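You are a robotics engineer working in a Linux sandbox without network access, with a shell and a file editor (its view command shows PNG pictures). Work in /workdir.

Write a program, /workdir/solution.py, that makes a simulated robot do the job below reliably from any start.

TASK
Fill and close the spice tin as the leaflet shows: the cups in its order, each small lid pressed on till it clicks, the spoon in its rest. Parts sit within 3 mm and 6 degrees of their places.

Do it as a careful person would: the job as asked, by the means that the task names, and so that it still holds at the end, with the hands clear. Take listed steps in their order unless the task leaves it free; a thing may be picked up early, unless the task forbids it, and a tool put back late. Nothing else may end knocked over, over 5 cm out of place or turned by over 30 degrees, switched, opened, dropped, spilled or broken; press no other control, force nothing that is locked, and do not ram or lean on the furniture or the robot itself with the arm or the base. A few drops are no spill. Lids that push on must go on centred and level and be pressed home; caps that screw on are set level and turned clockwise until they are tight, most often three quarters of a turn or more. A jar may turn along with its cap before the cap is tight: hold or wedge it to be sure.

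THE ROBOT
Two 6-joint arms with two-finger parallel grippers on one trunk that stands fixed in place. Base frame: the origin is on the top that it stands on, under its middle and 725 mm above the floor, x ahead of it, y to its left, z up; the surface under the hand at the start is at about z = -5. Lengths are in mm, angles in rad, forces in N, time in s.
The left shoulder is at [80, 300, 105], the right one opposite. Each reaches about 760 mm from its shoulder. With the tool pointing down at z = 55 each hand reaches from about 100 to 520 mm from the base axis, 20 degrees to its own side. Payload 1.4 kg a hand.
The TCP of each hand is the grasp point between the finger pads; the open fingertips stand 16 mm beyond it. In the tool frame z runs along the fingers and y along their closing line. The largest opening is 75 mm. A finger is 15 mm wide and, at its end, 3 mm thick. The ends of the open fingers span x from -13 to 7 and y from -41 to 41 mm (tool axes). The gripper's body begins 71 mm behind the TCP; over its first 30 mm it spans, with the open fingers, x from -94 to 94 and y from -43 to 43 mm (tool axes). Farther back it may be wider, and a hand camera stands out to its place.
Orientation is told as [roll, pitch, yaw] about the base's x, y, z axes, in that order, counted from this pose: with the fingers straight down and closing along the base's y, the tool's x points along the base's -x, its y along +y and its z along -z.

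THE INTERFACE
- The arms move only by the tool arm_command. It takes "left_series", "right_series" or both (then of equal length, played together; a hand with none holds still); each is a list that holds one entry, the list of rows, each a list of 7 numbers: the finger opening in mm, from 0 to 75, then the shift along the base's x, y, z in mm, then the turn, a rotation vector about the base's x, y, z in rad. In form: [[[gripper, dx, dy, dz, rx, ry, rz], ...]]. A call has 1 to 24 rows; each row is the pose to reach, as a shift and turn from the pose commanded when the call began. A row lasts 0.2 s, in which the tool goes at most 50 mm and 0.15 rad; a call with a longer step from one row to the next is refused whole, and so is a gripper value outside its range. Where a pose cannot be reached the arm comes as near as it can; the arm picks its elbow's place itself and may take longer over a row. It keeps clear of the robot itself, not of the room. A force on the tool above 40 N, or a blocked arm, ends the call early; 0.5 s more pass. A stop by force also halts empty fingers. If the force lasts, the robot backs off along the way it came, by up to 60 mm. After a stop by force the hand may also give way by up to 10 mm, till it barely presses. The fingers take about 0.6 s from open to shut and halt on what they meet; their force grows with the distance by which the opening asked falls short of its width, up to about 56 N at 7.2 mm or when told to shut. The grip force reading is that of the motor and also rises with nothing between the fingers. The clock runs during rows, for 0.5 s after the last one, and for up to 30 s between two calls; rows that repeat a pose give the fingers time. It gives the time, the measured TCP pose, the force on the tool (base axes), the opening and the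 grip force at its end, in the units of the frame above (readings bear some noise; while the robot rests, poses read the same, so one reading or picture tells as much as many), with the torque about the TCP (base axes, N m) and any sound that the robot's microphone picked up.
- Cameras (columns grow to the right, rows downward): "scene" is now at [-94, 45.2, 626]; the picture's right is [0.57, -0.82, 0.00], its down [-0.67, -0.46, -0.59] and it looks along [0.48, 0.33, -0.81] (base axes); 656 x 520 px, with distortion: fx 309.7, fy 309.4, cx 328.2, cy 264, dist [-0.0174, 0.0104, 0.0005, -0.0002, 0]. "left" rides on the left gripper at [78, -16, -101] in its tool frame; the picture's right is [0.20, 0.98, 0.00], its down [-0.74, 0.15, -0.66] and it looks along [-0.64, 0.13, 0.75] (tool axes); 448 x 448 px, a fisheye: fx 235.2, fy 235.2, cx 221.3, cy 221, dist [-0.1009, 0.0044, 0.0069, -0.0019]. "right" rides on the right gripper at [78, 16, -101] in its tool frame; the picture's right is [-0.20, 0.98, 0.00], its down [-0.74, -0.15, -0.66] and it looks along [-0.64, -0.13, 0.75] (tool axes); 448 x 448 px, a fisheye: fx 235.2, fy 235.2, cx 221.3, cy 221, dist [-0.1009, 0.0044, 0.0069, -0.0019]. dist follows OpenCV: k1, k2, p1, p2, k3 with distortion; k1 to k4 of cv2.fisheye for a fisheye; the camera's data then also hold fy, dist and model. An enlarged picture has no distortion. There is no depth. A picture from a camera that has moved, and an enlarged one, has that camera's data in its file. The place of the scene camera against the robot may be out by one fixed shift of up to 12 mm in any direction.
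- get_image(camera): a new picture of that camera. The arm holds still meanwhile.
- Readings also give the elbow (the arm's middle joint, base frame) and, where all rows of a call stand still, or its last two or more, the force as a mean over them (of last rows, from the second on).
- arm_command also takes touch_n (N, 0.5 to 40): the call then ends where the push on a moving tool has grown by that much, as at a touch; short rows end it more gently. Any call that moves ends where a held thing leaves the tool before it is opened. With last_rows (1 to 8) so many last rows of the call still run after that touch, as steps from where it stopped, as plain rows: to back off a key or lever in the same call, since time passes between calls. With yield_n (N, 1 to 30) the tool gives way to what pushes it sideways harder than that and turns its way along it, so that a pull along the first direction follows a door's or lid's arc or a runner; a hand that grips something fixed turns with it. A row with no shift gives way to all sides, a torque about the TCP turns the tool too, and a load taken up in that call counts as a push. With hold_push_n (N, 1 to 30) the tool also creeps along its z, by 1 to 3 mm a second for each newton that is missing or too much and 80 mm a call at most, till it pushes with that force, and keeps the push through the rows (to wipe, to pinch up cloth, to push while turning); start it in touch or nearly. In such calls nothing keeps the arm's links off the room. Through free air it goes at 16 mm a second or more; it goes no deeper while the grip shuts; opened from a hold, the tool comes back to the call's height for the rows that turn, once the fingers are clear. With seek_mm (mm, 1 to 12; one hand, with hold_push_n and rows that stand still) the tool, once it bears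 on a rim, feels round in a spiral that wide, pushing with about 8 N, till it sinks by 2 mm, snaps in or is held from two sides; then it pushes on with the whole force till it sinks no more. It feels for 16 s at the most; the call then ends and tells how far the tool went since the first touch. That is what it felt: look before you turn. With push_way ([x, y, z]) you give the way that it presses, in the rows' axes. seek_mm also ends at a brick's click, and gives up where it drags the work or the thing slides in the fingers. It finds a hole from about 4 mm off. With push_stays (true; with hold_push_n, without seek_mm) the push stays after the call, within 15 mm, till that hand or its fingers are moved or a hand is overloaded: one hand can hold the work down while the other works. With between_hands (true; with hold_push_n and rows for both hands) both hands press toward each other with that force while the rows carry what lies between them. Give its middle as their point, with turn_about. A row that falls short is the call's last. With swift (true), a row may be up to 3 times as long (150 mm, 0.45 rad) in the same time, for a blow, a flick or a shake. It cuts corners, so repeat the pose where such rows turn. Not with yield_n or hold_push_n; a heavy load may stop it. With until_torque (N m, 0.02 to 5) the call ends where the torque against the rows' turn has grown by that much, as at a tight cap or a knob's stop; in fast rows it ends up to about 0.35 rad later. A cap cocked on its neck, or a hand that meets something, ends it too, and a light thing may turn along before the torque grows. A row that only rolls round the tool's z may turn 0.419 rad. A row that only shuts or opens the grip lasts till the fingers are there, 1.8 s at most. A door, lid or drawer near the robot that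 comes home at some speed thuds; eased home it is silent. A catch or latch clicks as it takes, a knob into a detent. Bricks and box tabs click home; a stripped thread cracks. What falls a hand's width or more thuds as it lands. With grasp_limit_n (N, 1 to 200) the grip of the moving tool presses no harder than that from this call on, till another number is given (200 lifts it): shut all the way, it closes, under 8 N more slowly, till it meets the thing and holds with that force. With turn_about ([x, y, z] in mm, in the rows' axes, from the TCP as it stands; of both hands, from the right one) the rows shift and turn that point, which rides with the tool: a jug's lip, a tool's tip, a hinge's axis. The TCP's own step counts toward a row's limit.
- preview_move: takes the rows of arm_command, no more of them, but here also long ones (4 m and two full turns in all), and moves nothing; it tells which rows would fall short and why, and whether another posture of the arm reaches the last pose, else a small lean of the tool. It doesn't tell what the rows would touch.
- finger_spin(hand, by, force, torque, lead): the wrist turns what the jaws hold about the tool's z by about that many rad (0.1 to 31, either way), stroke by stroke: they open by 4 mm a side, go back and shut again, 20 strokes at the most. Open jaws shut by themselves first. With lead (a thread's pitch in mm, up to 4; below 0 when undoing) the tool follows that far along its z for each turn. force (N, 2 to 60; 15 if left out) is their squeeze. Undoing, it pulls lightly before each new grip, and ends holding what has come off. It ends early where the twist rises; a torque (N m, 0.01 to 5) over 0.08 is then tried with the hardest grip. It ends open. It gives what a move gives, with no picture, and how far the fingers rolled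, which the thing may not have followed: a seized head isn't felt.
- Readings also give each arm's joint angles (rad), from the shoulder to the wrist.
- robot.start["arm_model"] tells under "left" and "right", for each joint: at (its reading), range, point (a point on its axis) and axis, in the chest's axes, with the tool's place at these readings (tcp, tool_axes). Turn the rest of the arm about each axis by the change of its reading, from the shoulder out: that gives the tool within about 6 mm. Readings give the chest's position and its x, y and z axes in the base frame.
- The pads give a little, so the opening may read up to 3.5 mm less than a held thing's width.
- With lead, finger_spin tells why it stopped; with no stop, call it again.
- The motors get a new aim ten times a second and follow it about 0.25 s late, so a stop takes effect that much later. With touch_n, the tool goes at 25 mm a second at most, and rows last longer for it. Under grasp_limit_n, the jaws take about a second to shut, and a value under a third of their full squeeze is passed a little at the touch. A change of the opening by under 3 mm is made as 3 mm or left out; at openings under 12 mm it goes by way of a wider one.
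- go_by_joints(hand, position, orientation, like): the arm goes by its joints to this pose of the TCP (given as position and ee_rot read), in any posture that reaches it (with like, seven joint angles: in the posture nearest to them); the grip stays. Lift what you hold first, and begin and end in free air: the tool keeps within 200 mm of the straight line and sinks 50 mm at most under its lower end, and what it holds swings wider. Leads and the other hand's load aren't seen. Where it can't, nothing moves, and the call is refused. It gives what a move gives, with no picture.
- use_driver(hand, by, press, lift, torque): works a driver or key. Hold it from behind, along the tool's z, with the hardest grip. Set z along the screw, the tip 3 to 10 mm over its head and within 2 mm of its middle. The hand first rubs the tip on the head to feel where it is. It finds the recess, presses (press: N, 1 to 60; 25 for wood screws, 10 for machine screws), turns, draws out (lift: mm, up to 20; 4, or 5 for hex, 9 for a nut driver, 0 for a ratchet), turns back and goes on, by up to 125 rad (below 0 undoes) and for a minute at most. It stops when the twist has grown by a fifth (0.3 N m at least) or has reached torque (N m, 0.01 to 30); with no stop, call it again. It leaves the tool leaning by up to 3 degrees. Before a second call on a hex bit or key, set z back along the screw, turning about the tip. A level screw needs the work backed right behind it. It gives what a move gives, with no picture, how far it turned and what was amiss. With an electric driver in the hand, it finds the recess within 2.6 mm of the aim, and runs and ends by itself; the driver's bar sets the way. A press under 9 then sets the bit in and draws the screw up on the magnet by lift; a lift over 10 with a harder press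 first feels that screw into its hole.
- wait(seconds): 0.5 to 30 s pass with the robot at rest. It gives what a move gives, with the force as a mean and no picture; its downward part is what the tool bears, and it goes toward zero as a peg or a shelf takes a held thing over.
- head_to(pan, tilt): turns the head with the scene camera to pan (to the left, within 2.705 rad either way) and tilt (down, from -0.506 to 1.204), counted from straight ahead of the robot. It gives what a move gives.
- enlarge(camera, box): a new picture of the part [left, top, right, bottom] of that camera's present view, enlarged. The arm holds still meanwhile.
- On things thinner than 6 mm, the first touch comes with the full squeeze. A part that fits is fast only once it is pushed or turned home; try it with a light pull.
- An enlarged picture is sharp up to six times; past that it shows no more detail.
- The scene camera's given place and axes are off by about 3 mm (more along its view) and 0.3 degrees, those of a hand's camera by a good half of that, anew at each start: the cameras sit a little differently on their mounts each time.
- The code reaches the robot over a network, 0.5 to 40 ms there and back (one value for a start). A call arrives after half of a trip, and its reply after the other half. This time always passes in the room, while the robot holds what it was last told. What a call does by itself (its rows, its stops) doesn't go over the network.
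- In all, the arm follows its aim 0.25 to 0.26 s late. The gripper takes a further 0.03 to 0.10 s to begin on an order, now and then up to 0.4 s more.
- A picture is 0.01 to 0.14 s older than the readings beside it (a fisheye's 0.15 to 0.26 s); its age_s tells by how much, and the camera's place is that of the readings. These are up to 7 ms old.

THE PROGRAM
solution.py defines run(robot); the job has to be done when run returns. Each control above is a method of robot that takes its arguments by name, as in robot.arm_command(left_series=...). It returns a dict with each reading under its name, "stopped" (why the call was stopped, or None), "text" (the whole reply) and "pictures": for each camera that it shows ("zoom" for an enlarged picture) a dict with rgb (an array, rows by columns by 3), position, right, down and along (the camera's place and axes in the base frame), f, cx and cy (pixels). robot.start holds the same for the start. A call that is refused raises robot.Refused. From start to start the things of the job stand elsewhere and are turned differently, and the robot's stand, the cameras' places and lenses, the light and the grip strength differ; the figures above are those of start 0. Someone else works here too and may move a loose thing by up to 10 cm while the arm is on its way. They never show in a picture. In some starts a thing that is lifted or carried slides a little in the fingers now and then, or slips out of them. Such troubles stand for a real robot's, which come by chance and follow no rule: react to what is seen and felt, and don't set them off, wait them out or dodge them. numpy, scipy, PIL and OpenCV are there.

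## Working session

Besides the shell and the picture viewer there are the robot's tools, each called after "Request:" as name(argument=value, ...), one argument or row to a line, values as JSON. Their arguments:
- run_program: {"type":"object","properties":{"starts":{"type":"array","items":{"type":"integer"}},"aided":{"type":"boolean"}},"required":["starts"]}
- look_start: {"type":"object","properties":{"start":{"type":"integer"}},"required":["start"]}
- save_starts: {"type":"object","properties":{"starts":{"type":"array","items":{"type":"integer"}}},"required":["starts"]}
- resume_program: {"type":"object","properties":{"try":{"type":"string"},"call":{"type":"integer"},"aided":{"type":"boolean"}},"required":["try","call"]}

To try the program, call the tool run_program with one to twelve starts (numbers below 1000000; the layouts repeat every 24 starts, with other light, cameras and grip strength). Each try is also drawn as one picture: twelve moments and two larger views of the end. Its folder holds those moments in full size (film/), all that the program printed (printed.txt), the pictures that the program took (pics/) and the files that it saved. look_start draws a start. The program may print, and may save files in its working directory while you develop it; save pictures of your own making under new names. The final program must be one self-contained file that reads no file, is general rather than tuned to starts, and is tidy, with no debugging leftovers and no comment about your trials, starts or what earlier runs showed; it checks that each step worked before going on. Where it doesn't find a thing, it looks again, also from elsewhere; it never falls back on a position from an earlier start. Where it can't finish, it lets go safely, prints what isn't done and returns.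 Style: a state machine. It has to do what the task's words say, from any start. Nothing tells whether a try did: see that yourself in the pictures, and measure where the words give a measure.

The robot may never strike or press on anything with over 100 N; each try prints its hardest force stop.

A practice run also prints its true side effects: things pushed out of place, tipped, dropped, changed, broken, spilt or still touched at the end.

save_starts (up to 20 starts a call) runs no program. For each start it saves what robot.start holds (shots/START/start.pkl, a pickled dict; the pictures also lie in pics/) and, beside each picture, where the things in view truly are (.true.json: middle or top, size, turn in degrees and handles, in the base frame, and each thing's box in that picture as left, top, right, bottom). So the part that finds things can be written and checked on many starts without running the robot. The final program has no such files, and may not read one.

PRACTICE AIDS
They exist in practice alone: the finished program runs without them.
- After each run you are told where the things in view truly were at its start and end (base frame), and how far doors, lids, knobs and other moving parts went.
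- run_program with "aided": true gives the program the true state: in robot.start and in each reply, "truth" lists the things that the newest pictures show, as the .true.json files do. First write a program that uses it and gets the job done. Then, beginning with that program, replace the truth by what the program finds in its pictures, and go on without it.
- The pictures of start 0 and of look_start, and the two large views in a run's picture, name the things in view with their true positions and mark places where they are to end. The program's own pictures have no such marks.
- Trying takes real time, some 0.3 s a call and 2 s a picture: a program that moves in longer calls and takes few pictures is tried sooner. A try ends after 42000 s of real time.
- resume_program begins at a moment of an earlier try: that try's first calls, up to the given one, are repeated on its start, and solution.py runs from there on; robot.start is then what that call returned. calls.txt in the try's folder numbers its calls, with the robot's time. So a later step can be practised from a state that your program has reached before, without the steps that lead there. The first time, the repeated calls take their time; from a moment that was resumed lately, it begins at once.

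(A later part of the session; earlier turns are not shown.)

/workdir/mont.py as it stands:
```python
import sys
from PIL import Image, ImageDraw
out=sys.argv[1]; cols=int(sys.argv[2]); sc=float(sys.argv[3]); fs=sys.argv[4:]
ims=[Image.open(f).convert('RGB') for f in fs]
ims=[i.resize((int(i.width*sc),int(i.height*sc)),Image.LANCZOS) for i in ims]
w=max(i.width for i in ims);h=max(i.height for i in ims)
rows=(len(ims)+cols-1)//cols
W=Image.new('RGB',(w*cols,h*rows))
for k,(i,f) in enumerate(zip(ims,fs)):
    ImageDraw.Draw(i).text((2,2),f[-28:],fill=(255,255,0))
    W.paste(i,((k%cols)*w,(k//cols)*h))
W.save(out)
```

Request:
run_program(
  starts=[12,13,14,15,16,17,18,19,20,21,22],
)

```text
start 12: the program ran to its end; ended at 645 s after 487 calls; force stops 0; side effects: none; picture: runs/025_start12/film.png
truly, at the start (base frame, mm): round spice tin middle [274.0, 369.0, 32.0], turned -95.0 degrees; salt cup middle [209.0, 697.0, 17.0], turned -95.0 degrees; turmeric cup middle [202.0, 613.0, 17.0], turned -95.0 degrees; chilli cup middle [216.0, 780.0, 17.0], turned -95.0 degrees; mustard cup middle [194.0, 529.0, 17.0], turned -95.0 degrees; fennel cup middle [295.0, 689.0, 17.0], turned -95.0 degrees; cumin cup middle [280.0, 522.0, 17.0], turned -95.0 degrees; rock salt cup middle [287.0, 606.0, 17.0], turned -95.0 degrees; big tin lid middle [354.0, 61.0, 17.0], turned -95.0 degrees; spice spoon middle [319.0, 771.0, 6.0], turned -5.0 degrees; small cup lid middle [164.0, 228.0, 11.0], turned -95.0 degrees; small cup lid middle [234.0, 222.0, 11.0], turned -95.0 degrees; small cup lid middle [157.0, 144.0, 11.0], turned -95.0 degrees; small cup lid middle [227.0, 138.0, 11.0], turned -95.0 degrees; small cup lid middle [149.0, 61.0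, 11.0], turned -95.0 degrees; small cup lid middle [219.0, 54.0, 11.0], turned -95.0 degrees
truly, at the end (base frame, mm): round spice tin middle [274.0, 369.0, 32.0], turned -95.0 degrees; mustard cup middle [279.0, 430.0, 21.0], turned -45.0 degrees; fennel cup middle [225.0, 402.0, 21.0], turned 170.0 degrees; cumin cup middle [220.0, 343.0, 21.0], turned -104.0 degrees; rock salt cup middle [269.0, 310.0, 21.0], turned -140.0 degrees; big tin lid middle [275.0, 369.0, 75.0], turned -95.0 degrees; spice spoon middle [223.0, 374.0, 74.0], turned -95.0 degrees; small cup lid middle [275.0, 369.0, 44.0], turned -10.0 degrees; small cup lid middle [328.0, 394.0, 44.0], turned -25.0 degrees; orange t-shirt middle [281.0, -212.0, 23.0], its own corners (two of the hem, then the upper outer ends) [[202.0, -209.0, -7.0], [275.0, -207.0, -7.0], [321.0, -315.0, -8.0], [234.0, -130.0, -8.0]], the middle of its top edge [363.0, -242.0, -4.0], 21% lying open; green work board middle [309.0, 366.0, -4.0], turned -95.0 degrees; napkin middle [163.0, 989.0, -8.0], its own corners [[43.0, 1137.0, -8.0], [15.0, 879.0, -8.0], [276.0, 847.0, -8.0], [304.0, 1105.0, -7.0]], 100% lying open
The tin is filled and closed.

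start 13: the program ran to its end; ended at 675 s after 533 calls; force stops 0; side effects: none; picture: runs/025_start13/film.png
truly, at the start (base frame, mm): round spice tin middle [311.0, 412.0, 36.0], turned -90.0 degrees; salt cup middle [219.0, 734.0, 21.0], turned -90.0 degrees; turmeric cup middle [219.0, 650.0, 21.0], turned -90.0 degrees; chilli cup middle [219.0, 818.0, 21.0], turned -90.0 degrees; mustard cup middle [218.0, 566.0, 21.0], turned -90.0 degrees; fennel cup middle [305.0, 733.0, 21.0], turned -90.0 degrees; cumin cup middle [304.0, 565.0, 21.0], turned -90.0 degrees; rock salt cup middle [305.0, 649.0, 21.0], turned -90.0 degrees; big tin lid middle [416.0, 112.0, 21.0], turned -90.0 degrees; spice spoon middle [322.0, 817.0, 10.0], turned 0.0 degrees; small cup lid middle [213.0, 263.0, 15.0], turned -90.0 degrees; small cup lid middle [283.0, 262.0, 15.0], turned -90.0 degrees; small cup lid middle [213.0, 179.0, 15.0], turned -90.0 degrees; small cup lid middle [283.0, 178.0, 15.0], turned -90.0 degrees; small cup lid middle [212.0, 95.0, 15.0], turned -90.0 degrees; small cup lid middle [282.0, 94.0, 15.0], turned -90.0 degrees
truly, at the end (base frame, mm): round spice tin middle [311.0, 412.0, 36.0], turned -90.0 degrees; mustard cup middle [311.0, 473.0, 25.0], turned -41.0 degrees; fennel cup middle [260.0, 441.0, 25.0], turned 180.0 degrees; cumin cup middle [260.0, 382.0, 25.0], turned -171.0 degrees; rock salt cup middle [311.0, 352.0, 25.0], turned 39.0 degrees; big tin lid middle [311.0, 413.0, 79.0], turned -89.0 degrees; spice spoon middle [259.0, 411.0, 78.0], turned -90.0 degrees; small cup lid middle [311.0, 473.0, 48.0], turned -111.0 degrees; small cup lid middle [310.0, 412.0, 48.0], turned -66.0 degrees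; small cup lid middle [362.0, 442.0, 48.0], turned -40.0 degrees; small cup lid middle [311.0, 352.0, 48.0], turned -40.0 degrees; orange t-shirt middle [386.0, -189.0, 27.0], its own corners (two of the hem, then the upper outer ends) [[307.0, -195.0, -3.0], [379.0, -185.0, -3.0], [437.0, -287.0, -4.0], [330.0, -113.0, -4.0]], the middle of its top edge [470.0, -210.0, 0.0], 21% lying open; green work board middle [346.0, 412.0, 0.0], turned -90.0 degrees; napkin middle [139.0, 992.0, -4.0], its own corners [[4.0, 1127.0, -4.0], [3.0, 866.0, -4.0], [266.0, 863.0, -4.0], [266.0, 1123.0, -3.0]], 100% lying open
The tin is filled and closed.

start 14: the program ran to its end; ended at 663 s after 498 calls; force stops 0; side effects: none; picture: runs/025_start14/film.png
truly, at the start (base frame, mm): round spice tin middle [308.0, 328.0, 32.0], turned -100.0 degrees; salt cup middle [269.0, 659.0, 17.0], turned -100.0 degrees; turmeric cup middle [255.0, 577.0, 17.0], turned -100.0 degrees; chilli cup middle [283.0, 742.0, 17.0], turned -100.0 degrees; mustard cup middle [241.0, 494.0, 17.0], turned -100.0 degrees; fennel cup middle [354.0, 645.0, 17.0], turned -100.0 degrees; cumin cup middle [326.0, 480.0, 17.0], turned -100.0 degrees; rock salt cup middle [340.0, 562.0, 17.0], turned -100.0 degrees; big tin lid middle [364.0, 14.0, 16.0], turned -100.0 degrees; spice spoon middle [385.0, 725.0, 5.0], turned -10.0 degrees; small cup lid middle [188.0, 196.0, 10.0], turned -100.0 degrees; small cup lid middle [257.0, 184.0, 10.0], turned -100.0 degrees; small cup lid middle [174.0, 113.0, 10.0], turned -100.0 degrees; small cup lid middle [243.0, 101.0, 10.0], turned -100.0 degrees; small cup lid middle [160.0, 30.0, 10.0], turned -100.0 degrees; small cup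 lid middle [229.0, 18.0, 10.0], turned -100.0 degrees
truly, at the end (base frame, mm): round spice tin middle [308.0, 327.0, 32.0], turned -99.0 degrees; salt cup middle [308.0, 328.0, 21.0], turned -164.0 degrees; turmeric cup middle [354.0, 289.0, 21.0], turned 145.0 degrees; chilli cup middle [364.0, 349.0, 21.0], turned -163.0 degrees; mustard cup middle [316.0, 387.0, 21.0], turned -29.0 degrees; fennel cup middle [261.0, 364.0, 21.0], turned 172.0 degrees; cumin cup middle [253.0, 306.0, 21.0], turned -138.0 degrees; rock salt cup middle [298.0, 269.0, 21.0], turned -113.0 degrees; big tin lid middle [309.0, 328.0, 74.0], turned -99.0 degrees; spice spoon middle [257.0, 337.0, 73.0], turned -99.0 degrees; small cup lid middle [308.0, 328.0, 43.0], turned -83.0 degrees; small cup lid middle [364.0, 349.0, 43.0], turned -43.0 degrees; orange t-shirt middle [272.0, -260.0, 22.0], its own corners (two of the hem, then the upper outer ends) [[193.0, -251.0, -8.0], [266.0, -255.0, -8.0], [304.0, -366.0, -8.0], [231.0, -175.0, -8.0]], the middle of its top edge [351.0, -297.0, -5.0], 21% lying open; green work board middle [342.0, 322.0, -5.0], turned -100.0 degrees; napkin middle [247.0, 946.0, -9.0], its own corners [[139.0, 1103.0, -9.0], [90.0, 848.0, -9.0], [348.0, 795.0, -9.0], [396.0, 1051.0, -8.0]], 100% lying open
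The tin is filled and closed.

start 15: the program ran to its end; ended at 5116 s after 2073 calls; force stops 0; side effects: none; picture: runs/025_start15/film.png
truly, at the start (base frame, mm): round spice tin middle [-324.0, 691.0, 41.0], turned 90.0 degrees; salt cup middle [-229.0, 371.0, 26.0], turned 90.0 degrees; turmeric cup middle [-230.0, 455.0, 26.0], turned 90.0 degrees; chilli cup middle [-229.0, 287.0, 26.0], turned 90.0 degrees; mustard cup middle [-230.0, 539.0, 26.0], turned 90.0 degrees; fennel cup middle [-315.0, 370.0, 26.0], turned 90.0 degrees; cumin cup middle [-316.0, 538.0, 26.0], turned 90.0 degrees; rock salt cup middle [-316.0, 454.0, 26.0], turned 90.0 degrees; big tin lid middle [-434.0, 991.0, 25.0], turned 90.0 degrees; spice spoon middle [-332.0, 286.0, 14.0], turned -180.0 degrees; small cup lid middle [-229.0, 842.0, 19.0], turned 90.0 degrees; small cup lid middle [-299.0, 842.0, 19.0], turned 90.0 degrees; small cup lid middle [-229.0, 926.0, 19.0], turned 90.0 degrees; small cup lid middle [-299.0, 926.0, 19.0], turned 90.0 degrees; small cup lid middle [-230.0, 1010.0, 19.0], turned 90.0 degrees; small cup lid middle [-300.0, 1010.0, 19.0], turned 90.0 degrees
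truly, at the end (base frame, mm): round spice tin middle [-324.0, 691.0, 41.0], turned 90.0 degrees; salt cup middle [-229.0, 371.0, 26.0], turned 90.0 degrees; turmeric cup middle [-230.0, 455.0, 26.0], turned 90.0 degrees; chilli cup middle [-229.0, 287.0, 26.0], turned 90.0 degrees; mustard cup middle [-230.0, 539.0, 26.0], turned 90.0 degrees; fennel cup middle [-315.0, 370.0, 26.0], turned 90.0 degrees; cumin cup middle [-316.0, 538.0, 26.0], turned 90.0 degrees; rock salt cup middle [-316.0, 454.0, 26.0], turned 90.0 degrees; spice spoon middle [-332.0, 286.0, 14.0], turned -180.0 degrees; small cup lid middle [-229.0, 842.0, 19.0], turned 90.0 degrees; small cup lid middle [-299.0, 842.0, 19.0], turned 90.0 degrees; small cup lid middle [-229.0, 926.0, 19.0], turned 90.0 degrees; small cup lid middle [-230.0, 1010.0, 19.0], turned 90.0 degrees
SURVEY, salt cup: a move ended early: out of reach
SURVEY, salt cup: a move ended early: out of reach
SURVEY, salt cup: a move ended early: out of reach
SURVEY, salt cup: a move ended early: out of reach
SURVEY, salt cup: a move ended early: out of reach
SURVEY, salt cup: a move ended early: out of reach
SURVEY, salt cup: a move ended early: out of reach
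SURVEY, salt cup: a move ended early: out of reach
SURVEY, salt cup: a move ended early: out of reach
SURVEY, salt cup: a move ended early: out of reach
SURVEY, salt cup: a move ended early: out of reach
SURVEY, salt cup: a move ended early: out of reach
SURVEY, salt cup: a move ended early: out of reach
SURVEY, salt cup: a move ended early: out of reach
SURVEY, salt cup: a move ended early: out of reach
SURVEY, salt cup: a move ended early: out of reach
SURVEY, salt cup: a move ended early: out of reach
SURVEY, salt cup: a move ended early: out of reach
SURVEY, salt cup: a move ended early: out of reach
SURVEY, salt cup: a move ended early: out of reach
SURVEY, salt cup: a move ended early: out of reach
SURVEY, salt cup: a move ended early: out of reach
SURVEY, salt cup: a move ended early: out of reach
SURVEY, salt cup: a move ended early: out of reach
SURVEY, salt cup: a move ended early: out of reach
SURVEY, salt cup: a move ended early: out of reach
SURVEY, salt cup: a move ended early: out of reach
SURVEY, salt cup: a move ended early: out of reach
SURVEY, salt cup: a move ended early: out of reach
SURVEY, salt cup: a move ended early: out of reach
Not done: salt cup, mustard cup, chilli cup, turmeric cup, rock salt cup, cumin cup, fennel cup, lid of the salt cup, lid of the mustard cup, lid of the chilli cup, lid of the turmeric cup, lid of the rock salt cup, lid of the cumin cup, lid of the fennel cup, big lid, spoon

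start 16: the simulator could not run this start; take another

start 17: the program ran to its end; ended at 664 s after 523 calls; force stops 0; side effects: none; picture: runs/025_start17/film.png
truly, at the start (base frame, mm): round spice tin middle [306.0, 336.0, 32.0], turned -102.0 degrees; salt cup middle [281.0, 669.0, 17.0], turned -102.0 degrees; turmeric cup middle [264.0, 586.0, 17.0], turned -102.0 degrees; chilli cup middle [298.0, 751.0, 17.0], turned -102.0 degrees; mustard cup middle [246.0, 504.0, 17.0], turned -102.0 degrees; fennel cup middle [365.0, 651.0, 17.0], turned -102.0 degrees; cumin cup middle [331.0, 487.0, 17.0], turned -102.0 degrees; rock salt cup middle [348.0, 569.0, 17.0], turned -102.0 degrees; big tin lid middle [350.0, 20.0, 17.0], turned -102.0 degrees; spice spoon middle [399.0, 730.0, 6.0], turned -12.0 degrees; small cup lid middle [181.0, 208.0, 11.0], turned -102.0 degrees; small cup lid middle [249.0, 194.0, 11.0], turned -102.0 degrees; small cup lid middle [164.0, 126.0, 11.0], turned -102.0 degrees; small cup lid middle [232.0, 112.0, 11.0], turned -102.0 degrees; small cup lid middle [147.0, 44.0, 11.0], turned -102.0 degrees; small cup lid middle [215.0, 30.0, 11.0], turned -102.0 degrees
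truly, at the end (base frame, mm): round spice tin middle [266.0, 366.0, 32.0], turned -102.0 degrees; salt cup middle [266.0, 366.0, 21.0], turned -153.0 degrees; turmeric cup middle [309.0, 327.0, 21.0], turned 151.0 degrees; chilli cup middle [323.0, 384.0, 21.0], turned -164.0 degrees; mustard cup middle [279.0, 426.0, 21.0], turned 17.0 degrees; fennel cup middle [222.0, 407.0, 21.0], turned 167.0 degrees; rock salt cup middle [253.0, 308.0, 21.0], turned -164.0 degrees; big tin lid middle [267.0, 367.0, 75.0], turned -103.0 degrees; spice spoon middle [216.0, 379.0, 74.0], turned -103.0 degrees; small cup lid middle [279.0, 426.0, 44.0], turned -115.0 degrees; small cup lid middle [266.0, 366.0, 44.0], turned -54.0 degrees; orange t-shirt middle [240.0, -259.0, 23.0], its own corners (two of the hem, then the upper outer ends) [[162.0, -248.0, -7.0], [234.0, -254.0, -7.0], [268.0, -365.0, -8.0], [202.0, -173.0, -8.0]], the middle of its top edge [318.0, -298.0, -4.0], 21% lying open; green work board middle [341.0, 328.0, -4.0], turned -102.0 degrees; napkin middle [254.0, 947.0, -8.0], its own corners [[151.0, 1108.0, -8.0], [94.0, 854.0, -8.0], [351.0, 794.0, -8.0], [407.0, 1048.0, -7.0]], 100% lying open
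The tin is filled and closed.

start 18: the program ran to its end; ended at 693 s after 550 calls; force stops 0; side effects: none; picture: runs/025_start18/film.png
truly, at the start (base frame, mm): round spice tin middle [307.0, 374.0, 36.0], turned -98.0 degrees; salt cup middle [261.0, 705.0, 21.0], turned -98.0 degrees; turmeric cup middle [249.0, 622.0, 21.0], turned -98.0 degrees; chilli cup middle [273.0, 789.0, 21.0], turned -98.0 degrees; mustard cup middle [237.0, 539.0, 21.0], turned -98.0 degrees; fennel cup middle [346.0, 693.0, 21.0], turned -98.0 degrees; cumin cup middle [322.0, 527.0, 21.0], turned -98.0 degrees; rock salt cup middle [334.0, 610.0, 21.0], turned -98.0 degrees; big tin lid middle [369.0, 62.0, 21.0], turned -98.0 degrees; spice spoon middle [375.0, 774.0, 10.0], turned -8.0 degrees; small cup lid middle [189.0, 240.0, 15.0], turned -98.0 degrees; small cup lid middle [258.0, 230.0, 15.0], turned -98.0 degrees; small cup lid middle [177.0, 157.0, 15.0], turned -98.0 degrees; small cup lid middle [246.0, 147.0, 15.0], turned -98.0 degrees; small cup lid middle [165.0, 74.0, 15.0], turned -98.0 degrees; small cup lid middle [234.0, 64.0, 15.0], turned -98.0 degrees
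truly, at the end (base frame, mm): round spice tin middle [307.0, 374.0, 36.0], turned -98.0 degrees; turmeric cup middle [354.0, 336.0, 25.0], turned 149.0 degrees; mustard cup middle [316.0, 434.0, 25.0], turned -52.0 degrees; fennel cup middle [260.0, 411.0, 25.0], turned 149.0 degrees; cumin cup middle [251.0, 353.0, 25.0], turned -146.0 degrees; rock salt cup middle [298.0, 316.0, 25.0], turned 19.0 degrees; big tin lid middle [307.0, 375.0, 79.0], turned -99.0 degrees; spice spoon middle [256.0, 384.0, 78.0], turned -100.0 degrees; small cup lid middle [307.0, 374.0, 48.0], turned -72.0 degrees; small cup lid middle [363.0, 397.0, 48.0], turned -32.0 degrees; small cup lid middle [298.0, 316.0, 48.0], turned -36.0 degrees; orange t-shirt middle [281.0, -226.0, 27.0], its own corners (two of the hem, then the upper outer ends) [[202.0, -220.0, -3.0], [274.0, -221.0, -4.0], [315.0, -331.0, -4.0], [238.0, -143.0, -4.0]], the middle of its top edge [361.0, -261.0, 0.0], 21% lying open; green work board middle [341.0, 369.0, 0.0], turned -98.0 degrees; napkin middle [222.0, 979.0, -4.0], its own corners [[109.0, 1133.0, -4.0], [68.0, 876.0, -4.0], [327.0, 831.0, -4.0], [368.0, 1088.0, -3.0]], 100% lying open
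CARRY, fennel cup: a move ended early: stopped in row 11 (left hand): the held thing left the tool; the commanded pose is now the measured one
The tin is filled and closed.

start 19: the program ran to its end; ended at 33 s after 33 calls; force stops 3, the hardest at 51 N; side effects: none; picture: runs/025_start19/film.png
truly, at the start (base frame, mm): round spice tin middle [435.0, -285.0, 33.0], turned -53.0 degrees; salt cup middle [169.0, -82.0, 18.0], turned -53.0 degrees; turmeric cup middle [219.0, -150.0, 18.0], turned -53.0 degrees; chilli cup middle [119.0, -15.0, 18.0], turned -53.0 degrees; mustard cup middle [269.0, -217.0, 18.0], turned -53.0 degrees; fennel cup middle [238.0, -31.0, 18.0], turned -53.0 degrees; cumin cup middle [338.0, -166.0, 18.0], turned -53.0 degrees; rock salt cup middle [288.0, -98.0, 18.0], turned -53.0 degrees; big tin lid middle [699.0, -462.0, 18.0], turned -53.0 degrees; spice spoon middle [201.0, 47.0, 7.0], turned 37.0 degrees; small cup lid middle [446.0, -463.0, 12.0], turned -53.0 degrees; small cup lid middle [502.0, -421.0, 12.0], turned -53.0 degrees; small cup lid middle [496.0, -530.0, 12.0], turned -53.0 degrees; small cup lid middle [552.0, -489.0, 12.0], turned -53.0 degrees; small cup lid middle [546.0, -598.0, 12.0], turned -53.0 degrees; small cup lid middle [602.0, -556.0, 12.0], turned -53.0 degrees
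truly, at the end (base frame, mm): round spice tin middle [435.0, -285.0, 33.0], turned -53.0 degrees; salt cup middle [169.0, -82.0, 18.0], turned -53.0 degrees; turmeric cup middle [219.0, -150.0, 18.0], turned -53.0 degrees; chilli cup middle [119.0, -15.0, 18.0], turned -53.0 degrees; mustard cup middle [269.0, -217.0, 18.0], turned -53.0 degrees; fennel cup middle [238.0, -31.0, 18.0], turned -53.0 degrees; cumin cup middle [338.0, -166.0, 18.0], turned -53.0 degrees; rock salt cup middle [288.0, -98.0, 18.0], turned -53.0 degrees; big tin lid middle [699.0, -462.0, 18.0], turned -53.0 degrees; spice spoon middle [201.0, 47.0, 7.0], turned 37.0 degrees; small cup lid middle [446.0, -463.0, 12.0], turned -53.0 degrees; small cup lid middle [502.0, -421.0, 12.0], turned -53.0 degrees; small cup lid middle [496.0, -530.0, 12.0], turned -53.0 degrees; small cup lid middle [552.0, -489.0, 12.0], turned -53.0 degrees; small cup lid middle [546.0, -598.0, 12.0], turned -53.0 degrees; small cup lid middle [602.0, -556.0, 12.0], turned -53.0 degrees
SURVEY, salt cup: something is in the way
SURVEY, salt cup: something is in the way
SURVEY, salt cup: something is in the way
SURVEY, salt cup: a move ended early: out of reach
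SURVEY, salt cup: a move ended early: out of reach
SURVEY, salt cup: a move ended early: out of reach
SURVEY, salt cup: a move ended early: out of reach
SURVEY, salt cup: a move ended early: out of reach
SURVEY, salt cup: a move ended early: out of reach
SURVEY, salt cup: a move ended early: out of reach
SURVEY, salt cup: a move ended early: out of reach
SURVEY, salt cup: a move ended early: out of reach
SURVEY, salt cup: a move ended early: out of reach
SURVEY, salt cup: a move ended early: out of reach
SURVEY, salt cup: a move ended early: out of reach
SURVEY, salt cup: a move ended early: out of reach
SURVEY, salt cup: a move ended early: out of reach
SURVEY, salt cup: a move ended early: out of reach
SURVEY, salt cup: a move ended early: out of reach
SURVEY, salt cup: a move ended early: out of reach
SURVEY, salt cup: a move ended early: out of reach
SURVEY, salt cup: a move ended early: out of reach
SURVEY, salt cup: a move ended early: out of reach
SURVEY, salt cup: a move ended early: out of reach
SURVEY, salt cup: a move ended early: out of reach
SURVEY, salt cup: a move ended early: out of reach
SURVEY, salt cup: a move ended early: out of reach
SURVEY, salt cup: a move ended early: out of reach
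SURVEY, salt cup: a move ended early: out of reach
SURVEY, salt cup: a move ended early: out of reach
WITHDRAW, salt cup: a move ended early: out of reach
Not done: salt cup, mustard cup, chilli cup, turmeric cup, rock salt cup, cumin cup, fennel cup, lid of the salt cup, lid of the mustard cup, lid of the chilli cup, lid of the turmeric cup, lid of the rock salt cup, lid of the cumin cup, lid of the fennel cup, big lid, spoon

start 20: the program ran to its end; ended at 670 s after 544 calls; force stops 0; side effects: none; picture: runs/025_start20/film.png
truly, at the start (base frame, mm): round spice tin middle [313.0, 345.0, 38.0], turned -101.0 degrees; salt cup middle [283.0, 678.0, 23.0], turned -101.0 degrees; turmeric cup middle [267.0, 595.0, 23.0], turned -101.0 degrees; chilli cup middle [299.0, 760.0, 23.0], turned -101.0 degrees; mustard cup middle [251.0, 513.0, 23.0], turned -101.0 degrees; fennel cup middle [368.0, 661.0, 23.0], turned -101.0 degrees; cumin cup middle [336.0, 496.0, 23.0], turned -101.0 degrees; rock salt cup middle [352.0, 579.0, 23.0], turned -101.0 degrees; big tin lid middle [361.0, 30.0, 22.0], turned -101.0 degrees; spice spoon middle [400.0, 740.0, 11.0], turned -11.0 degrees; small cup lid middle [190.0, 216.0, 16.0], turned -101.0 degrees; small cup lid middle [258.0, 203.0, 16.0], turned -101.0 degrees; small cup lid middle [173.0, 134.0, 16.0], turned -101.0 degrees; small cup lid middle [242.0, 120.0, 16.0], turned -101.0 degrees; small cup lid middle [157.0, 51.0, 16.0], turned -101.0 degrees; small cup lid middle [226.0, 38.0, 16.0], turned -101.0 degrees
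truly, at the end (base frame, mm): round spice tin middle [313.0, 345.0, 38.0], turned -101.0 degrees; salt cup middle [313.0, 345.0, 27.0], turned -161.0 degrees; turmeric cup middle [359.0, 306.0, 27.0], turned 146.0 degrees; chilli cup middle [371.0, 364.0, 27.0], turned -162.0 degrees; mustard cup middle [324.0, 403.0, 27.0], turned -52.0 degrees; fennel cup middle [268.0, 384.0, 27.0], turned 169.0 degrees; cumin cup middle [257.0, 325.0, 27.0], turned -141.0 degrees; rock salt cup middle [302.0, 287.0, 27.0], turned -152.0 degrees; big tin lid middle [314.0, 346.0, 80.0], turned -101.0 degrees; spice spoon middle [262.0, 356.0, 79.0], turned -101.0 degrees; small cup lid middle [313.0, 345.0, 49.0], turned -17.0 degrees; small cup lid middle [371.0, 364.0, 49.0], turned -42.0 degrees; orange t-shirt middle [270.0, -248.0, 28.0], its own corners (two of the hem, then the upper outer ends) [[192.0, -239.0, -2.0], [264.0, -243.0, -2.0], [301.0, -354.0, -2.0], [230.0, -163.0, -2.0]], the middle of its top edge [348.0, -285.0, 2.0], 21% lying open; green work board middle [348.0, 338.0, 1.0], turned -101.0 degrees; napkin middle [255.0, 958.0, -3.0], its own corners [[148.0, 1116.0, -3.0], [98.0, 861.0, -3.0], [355.0, 807.0, -3.0], [405.0, 1062.0, -2.0]], 100% lying open
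The tin is filled and closed.

start 21: the program ran to its end; ended at 681 s after 537 calls; force stops 0; side effects: none; picture: runs/025_start21/film.png
truly, at the start (base frame, mm): round spice tin middle [322.0, 334.0, 31.0], turned -101.0 degrees; salt cup middle [295.0, 667.0, 16.0], turned -101.0 degrees; turmeric cup middle [278.0, 585.0, 16.0], turned -101.0 degrees; chilli cup middle [311.0, 749.0, 16.0], turned -101.0 degrees; mustard cup middle [261.0, 502.0, 16.0], turned -101.0 degrees; fennel cup middle [379.0, 650.0, 16.0], turned -101.0 degrees; cumin cup middle [346.0, 485.0, 16.0], turned -101.0 degrees; rock salt cup middle [362.0, 568.0, 16.0], turned -101.0 degrees; big tin lid middle [368.0, 19.0, 16.0], turned -101.0 degrees; small cup lid middle [198.0, 206.0, 10.0], turned -101.0 degrees; small cup lid middle [266.0, 192.0, 10.0], turned -101.0 degrees; small cup lid middle [181.0, 124.0, 10.0], turned -101.0 degrees; small cup lid middle [250.0, 110.0, 10.0], turned -101.0 degrees; small cup lid middle [165.0, 41.0, 10.0], turned -101.0 degrees; small cup lid middle [233.0, 28.0, 10.0], turned -101.0 degrees; small cup lid middle [148.0, -41.0, 10.0], turned -101.0 degrees
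truly, at the end (base frame, mm): round spice tin middle [322.0, 334.0, 31.0], turned -101.0 degrees; salt cup middle [323.0, 334.0, 20.0], turned -163.0 degrees; turmeric cup middle [368.0, 294.0, 20.0], turned 143.0 degrees; chilli cup middle [380.0, 353.0, 20.0], turned -161.0 degrees; mustard cup middle [334.0, 392.0, 20.0], turned -52.0 degrees; fennel cup middle [277.0, 373.0, 20.0], turned 169.0 degrees; cumin cup middle [266.0, 314.0, 20.0], turned -147.0 degrees; rock salt cup middle [310.0, 276.0, 20.0], turned -161.0 degrees; big tin lid middle [324.0, 334.0, 74.0], turned -102.0 degrees; spice spoon middle [272.0, 344.0, 73.0], turned -101.0 degrees; small cup lid middle [334.0, 392.0, 43.0], turned -113.0 degrees; small cup lid middle [323.0, 334.0, 43.0], turned -23.0 degrees; small cup lid middle [368.0, 294.0, 43.0], turned -92.0 degrees; small cup lid middle [380.0, 353.0, 43.0], turned -32.0 degrees; orange t-shirt middle [260.0, -261.0, 22.0], its own corners (two of the hem, then the upper outer ends) [[181.0, -250.0, -8.0], [254.0, -256.0, -8.0], [289.0, -367.0, -9.0], [221.0, -175.0, -9.0]], the middle of its top edge [337.0, -300.0, -5.0], 21% lying open; green work board middle [357.0, 327.0, -5.0], turned -101.0 degrees
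The tin is filled and closed.

start 22: the program ran to its end; ended at 396 s after 297 calls; force stops 0; side effects: none; picture: runs/025_start22/film.png
truly, at the start (base frame, mm): round spice tin middle [255.0, 390.0, 37.0], turned -92.0 degrees; salt cup middle [170.0, 714.0, 22.0], turned -92.0 degrees; turmeric cup middle [168.0, 630.0, 22.0], turned -92.0 degrees; chilli cup middle [172.0, 798.0, 22.0], turned -92.0 degrees; mustard cup middle [166.0, 546.0, 22.0], turned -92.0 degrees; fennel cup middle [256.0, 711.0, 22.0], turned -92.0 degrees; cumin cup middle [252.0, 543.0, 22.0], turned -92.0 degrees; rock salt cup middle [254.0, 627.0, 22.0], turned -92.0 degrees; big tin lid middle [353.0, 87.0, 22.0], turned -92.0 degrees; spice spoon middle [275.0, 795.0, 11.0], turned -2.0 degrees; small cup lid middle [154.0, 243.0, 16.0], turned -92.0 degrees; small cup lid middle [223.0, 241.0, 16.0], turned -92.0 degrees; small cup lid middle [151.0, 159.0, 16.0], turned -92.0 degrees; small cup lid middle [221.0, 157.0, 16.0], turned -92.0 degrees; small cup lid middle [149.0, 75.0, 16.0], turned -92.0 degrees; small cup lid middle [219.0, 73.0, 16.0], turned -92.0 degrees
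truly, at the end (base frame, mm): round spice tin middle [255.0, 390.0, 37.0], turned -92.0 degrees; salt cup middle [253.0, 390.0, 26.0], turned -133.0 degrees; turmeric cup middle [306.0, 358.0, 26.0], turned 147.0 degrees; chilli cup middle [308.0, 418.0, 26.0], turned -162.0 degrees; mustard cup middle [256.0, 451.0, 26.0], turned -43.0 degrees; fennel cup middle [205.0, 422.0, 26.0], turned 177.0 degrees; cumin cup middle [202.0, 363.0, 26.0], turned -88.0 degrees; rock salt cup middle [252.0, 331.0, 26.0], turned -124.0 degrees; big tin lid middle [353.0, 87.0, 22.0], turned -92.0 degrees; small cup lid middle [154.0, 243.0, 16.0], turned -92.0 degrees; small cup lid middle [253.0, 390.0, 49.0], turned 16.0 degrees; small cup lid middle [151.0, 159.0, 16.0], turned -92.0 degrees; small cup lid middle [221.0, 157.0, 16.0], turned -92.0 degrees; small cup lid middle [149.0, 75.0, 16.0], turned -92.0 degrees; small cup lid middle [219.0, 73.0, 16.0], turned -92.0 degrees; small cup lid middle [147.0, -9.0, 16.0], turned -92.0 degrees
APPROACH, lid of the mustard cup: no grip reaches both it and its seat
APPROACH, lid of the mustard cup: no grip reaches both it and its seat
APPROACH, lid of the mustard cup: no grip reaches both it and its seat
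APPROACH, lid of the mustard cup: no grip reaches both it and its seat
APPROACH, lid of the mustard cup: no grip reaches both it and its seat
APPROACH, lid of the mustard cup: no grip reaches both it and its seat
APPROACH, lid of the mustard cup: no grip reaches both it and its seat
Not done: lid of the mustard cup, lid of the chilli cup, lid of the turmeric cup, lid of the rock salt cup, lid of the cumin cup, lid of the fennel cup, big lid, spoon
```

```bash
cd /workdir
ls runs/025_start15 runs/025_start19; ls runs/025_start15/pics | head; head -c 2500 runs/025_start15/calls.txt; echo; head -c 2500 runs/025_start19/calls.txt
```

```text
runs/025_start15:
calls.txt
film
film.png
pics
printed.txt
solution.py

runs/025_start19:
calls.txt
film
film.png
pics
printed.txt
solution.py
000_left.json
000_left.png
000_right.json
000_right.png
000_scene.json
000_scene.png
002_scene.json
002_scene.png
004_zoom.json
004_zoom.png
1 2.1 s head_to
2 2.1 s get_image
3 5.9 s arm_command
4 5.9 s enlarge
5 7.3 s enlarge
6 8.3 s enlarge
7 9.6 s enlarge
8 11.1 s enlarge
9 12.3 s enlarge
10 13.3 s enlarge
11 15.8 s enlarge
12 18.6 s enlarge
13 22.8 s arm_command
14 22.8 s enlarge
15 23.8 s enlarge
16 25.0 s enlarge
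17 26.0 s enlarge
18 27.6 s enlarge
19 29.0 s enlarge
20 30.4 s enlarge
21 33.1 s enlarge
22 35.6 s enlarge
23 40.0 s arm_command
24 40.0 s enlarge
25 41.0 s enlarge
26 42.1 s enlarge
27 43.7 s enlarge
28 45.2 s enlarge
29 46.1 s enlarge
30 47.1 s enlarge
31 48.3 s enlarge
32 49.1 s enlarge
33 52.5 s arm_command
34 52.5 s enlarge
35 53.3 s enlarge
36 54.3 s enlarge
37 55.4 s enlarge
38 57.5 s enlarge
39 58.3 s enlarge
40 59.8 s enlarge
41 62.3 s enlarge
42 65.0 s enlarge
43 69.0 s arm_command
44 69.0 s enlarge
45 69.9 s enlarge
46 70.8 s enlarge
47 72.2 s enlarge
48 74.0 s enlarge
49 74.8 s enlarge
50 75.7 s enlarge
51 77.0 s enlarge
52 77.8 s enlarge
53 80.6 s arm_command
54 80.6 s enlarge
55 81.8 s enlarge
56 83.0 s enlarge
57 84.2 s enlarge
58 85.9 s enlarge
59 86.8 s enlarge
60 87.8 s enlarge
61 89.0 s enlarge
62 89.9 s enlarge
63 92.7 s arm_command
64 92.7 s enlarge
65 94.1 s enlarge
66 95.1 s enlarge
67 96.4 s enlarge
68 97.9 s enlarge
69 98.7 s enlarge
70 99.7 s enlarge
71 100.5 s enlarge
72 101.6 s enlarge
73 104.8 s arm_command
74 104.8 s enlarge
75 106.0 s enlarge
76 107.1 s enlarge
77 108.3 s enlarge
78 109.9 s enlarge
79 110.8 s enlarge
80 111.8 s enlarge
81 112.7 s enlarge
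82 114.2 s enlarge
83 117.9 s arm_command
84 117.9 s enlarge
85 119.2 s enlarge
86 120.3 s enlarge
87 121.6 s enlarge
88 123.0 s enlarge
89 123.9 s enlarge
90 124.9 s enlarge
91 125.9 s enlarge
92 127.9 s enlarge
93 131.1 s arm_command
94 131.1 s enlarge
95 133.5 s enlarge
96 135.7 s enlarge
97 138.0 s enlarge
98 140.8 s enlarge
99 143.1 s enlarge
100 145.3 s enlarge
101 149.0 s enlarge
102 152.7 s enlarge
103 158.5 s arm_command
104 158.5 s enlarge
105 160.7 s enlarge
106 163.1 s enlarge
107 165.2 s enlarge
108 167.8 s enlarge
109 170.0 s enlarge
110 172.4 s enlarge
111 176.6 s enlarge
112 180.9 s enlarge
113 186.5 s arm_command
114 186.5 s enlarge
115 188.7 s enlarge
116 190.9 s enlarge
117 193.5 s enlarge
118 196.1 s enlarge
119 198.0 s enlarge
120 199.8 s enlarge
121 201.9 s enlarge
122 203.8 s enlarge
123 208.3 s arm_command
124 208.3 s enlarge
125 210.3 s enlarge
126 212.5 s enlarge
127 214.9 s enlarge
128 217.8 s enlarge
129 219.9 s enlarge
130 223.2 s enlarge
131 227.6 s enlarge
132 232.1 s
1 1.5 s head_to
2 1.5 s get_image
3 3.0 s arm_command
4 4.3 s arm_command
5 5.7 s arm_command
6 6.6 s arm_command
7 7.6 s arm_command
8 8.5 s arm_command
9 9.5 s arm_command
10 10.5 s arm_command
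11 11.4 s arm_command
12 12.4 s arm_command
13 13.3 s arm_command
14 14.3 s arm_command
15 15.3 s arm_command
16 16.2 s arm_command
17 17.2 s arm_command
18 18.1 s arm_command
19 19.1 s arm_command
20 20.1 s arm_command
21 21.0 s arm_command
22 22.0 s arm_command
23 22.9 s arm_command
24 23.9 s arm_command
25 24.9 s arm_command
26 25.8 s arm_command
27 26.8 s arm_command
28 27.7 s arm_command
29 28.7 s arm_command
30 29.6 s arm_command
31 30.6 s arm_command
32 31.6 s arm_command
33 32.5 s arm_command
```

Request:
look_start(
  start=15,
)

```text
time_s: 0.0
left_position: [397.9, 297.5, 131.5]
left_ee_rot: [-0.005, -0.002, 0.004]
left_ft_force: [-0.4, 0.1, -0.5]
left_moment: [-0.01, 0.02, -0.01]
left_opening: 75.0
left_grip_force: 0.0
left_joint angles: [0.003, 0.433, 0.0, 1.269, 1.438, 1.566, 0.007]
left_elbow: [190.9, 299.2, 345.0]
right_position: [398.3, -298.0, 130.7]
right_ee_rot: [0.004, -0.002, -0.003]
right_ft_force: [-1.1, 0.3, -0.4]
right_moment: [0.04, 0.02, -0.02]
right_opening: 75.0
right_grip_force: 0.0
right_joint angles: [0.003, 0.435, 0.0, 1.269, 1.435, 1.567, 0.007]
right_elbow: [190.9, -300.1, 343.9]
chest position: [-0.0, 0.0, 105.1]
chest axes: [[1.0, 0.0, 0.0], [0.0, 1.0, 0.0], [0.0, 0.0, 1.0]]
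head pan, tilt: [2.121, 0.944]
pictures: runs/026_start15/pics/000_scene.png, runs/026_start15/pics/000_right.png, runs/026_start15/pics/000_left.png
```

Request:
look_start(
  start=19,
)

```text
time_s: 0.0
left_position: [388.4, 219.7, 130.8]
left_ee_rot: [0.0, -0.002, 0.002]
left_ft_force: [0.3, -0.4, 0.1]
left_moment: [0.0, 0.02, 0.0]
left_opening: 75.0
left_grip_force: 0.0
left_joint angles: [0.211, 0.428, 0.0, 1.279, 1.433, 1.573, 0.213]
left_elbow: [186.9, 273.1, 345.1]
right_position: [157.7, -539.0, 130.8]
right_ee_rot: [-0.005, 0.007, -0.002]
right_ft_force: [0.2, 0.6, 0.5]
right_moment: [0.03, 0.01, -0.01]
right_opening: 75.0
right_grip_force: 0.0
right_joint angles: [-1.03, 0.021, 0.0, 1.782, 1.337, 1.58, -1.03]
right_elbow: [72.8, -322.0, 369.0]
chest position: [0.0, -0.1, 105.1]
chest axes: [[1.0, 0.0, 0.0], [0.0, 1.0, 0.0], [0.0, 0.0, 1.0]]
head pan, tilt: [-0.171, 0.897]
pictures: runs/027_start19/pics/000_scene.png, runs/027_start19/pics/000_right.png, runs/027_start19/pics/000_left.png
```

```bash
cd /workdir && python3 mont.py pics/a.png 2 1.5 runs/026_start15/pics/000_scene.png runs/027_start19/pics/000_scene.png; python3 -c "
from PIL import Image
print(Image.open('runs/025_start15/film.png').size, Image.open('pics/a.png').size)"; ls runs/025_start19/film
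```

```text
(1280, 1000) (1968, 780)
00_0s.png
01_2s.png
02_2s.png
03_7s.png
04_12s.png
05_12s.png
06_18s.png
07_18s.png
08_24s.png
09_30s.png
10_30s.png
11_33s.png
```

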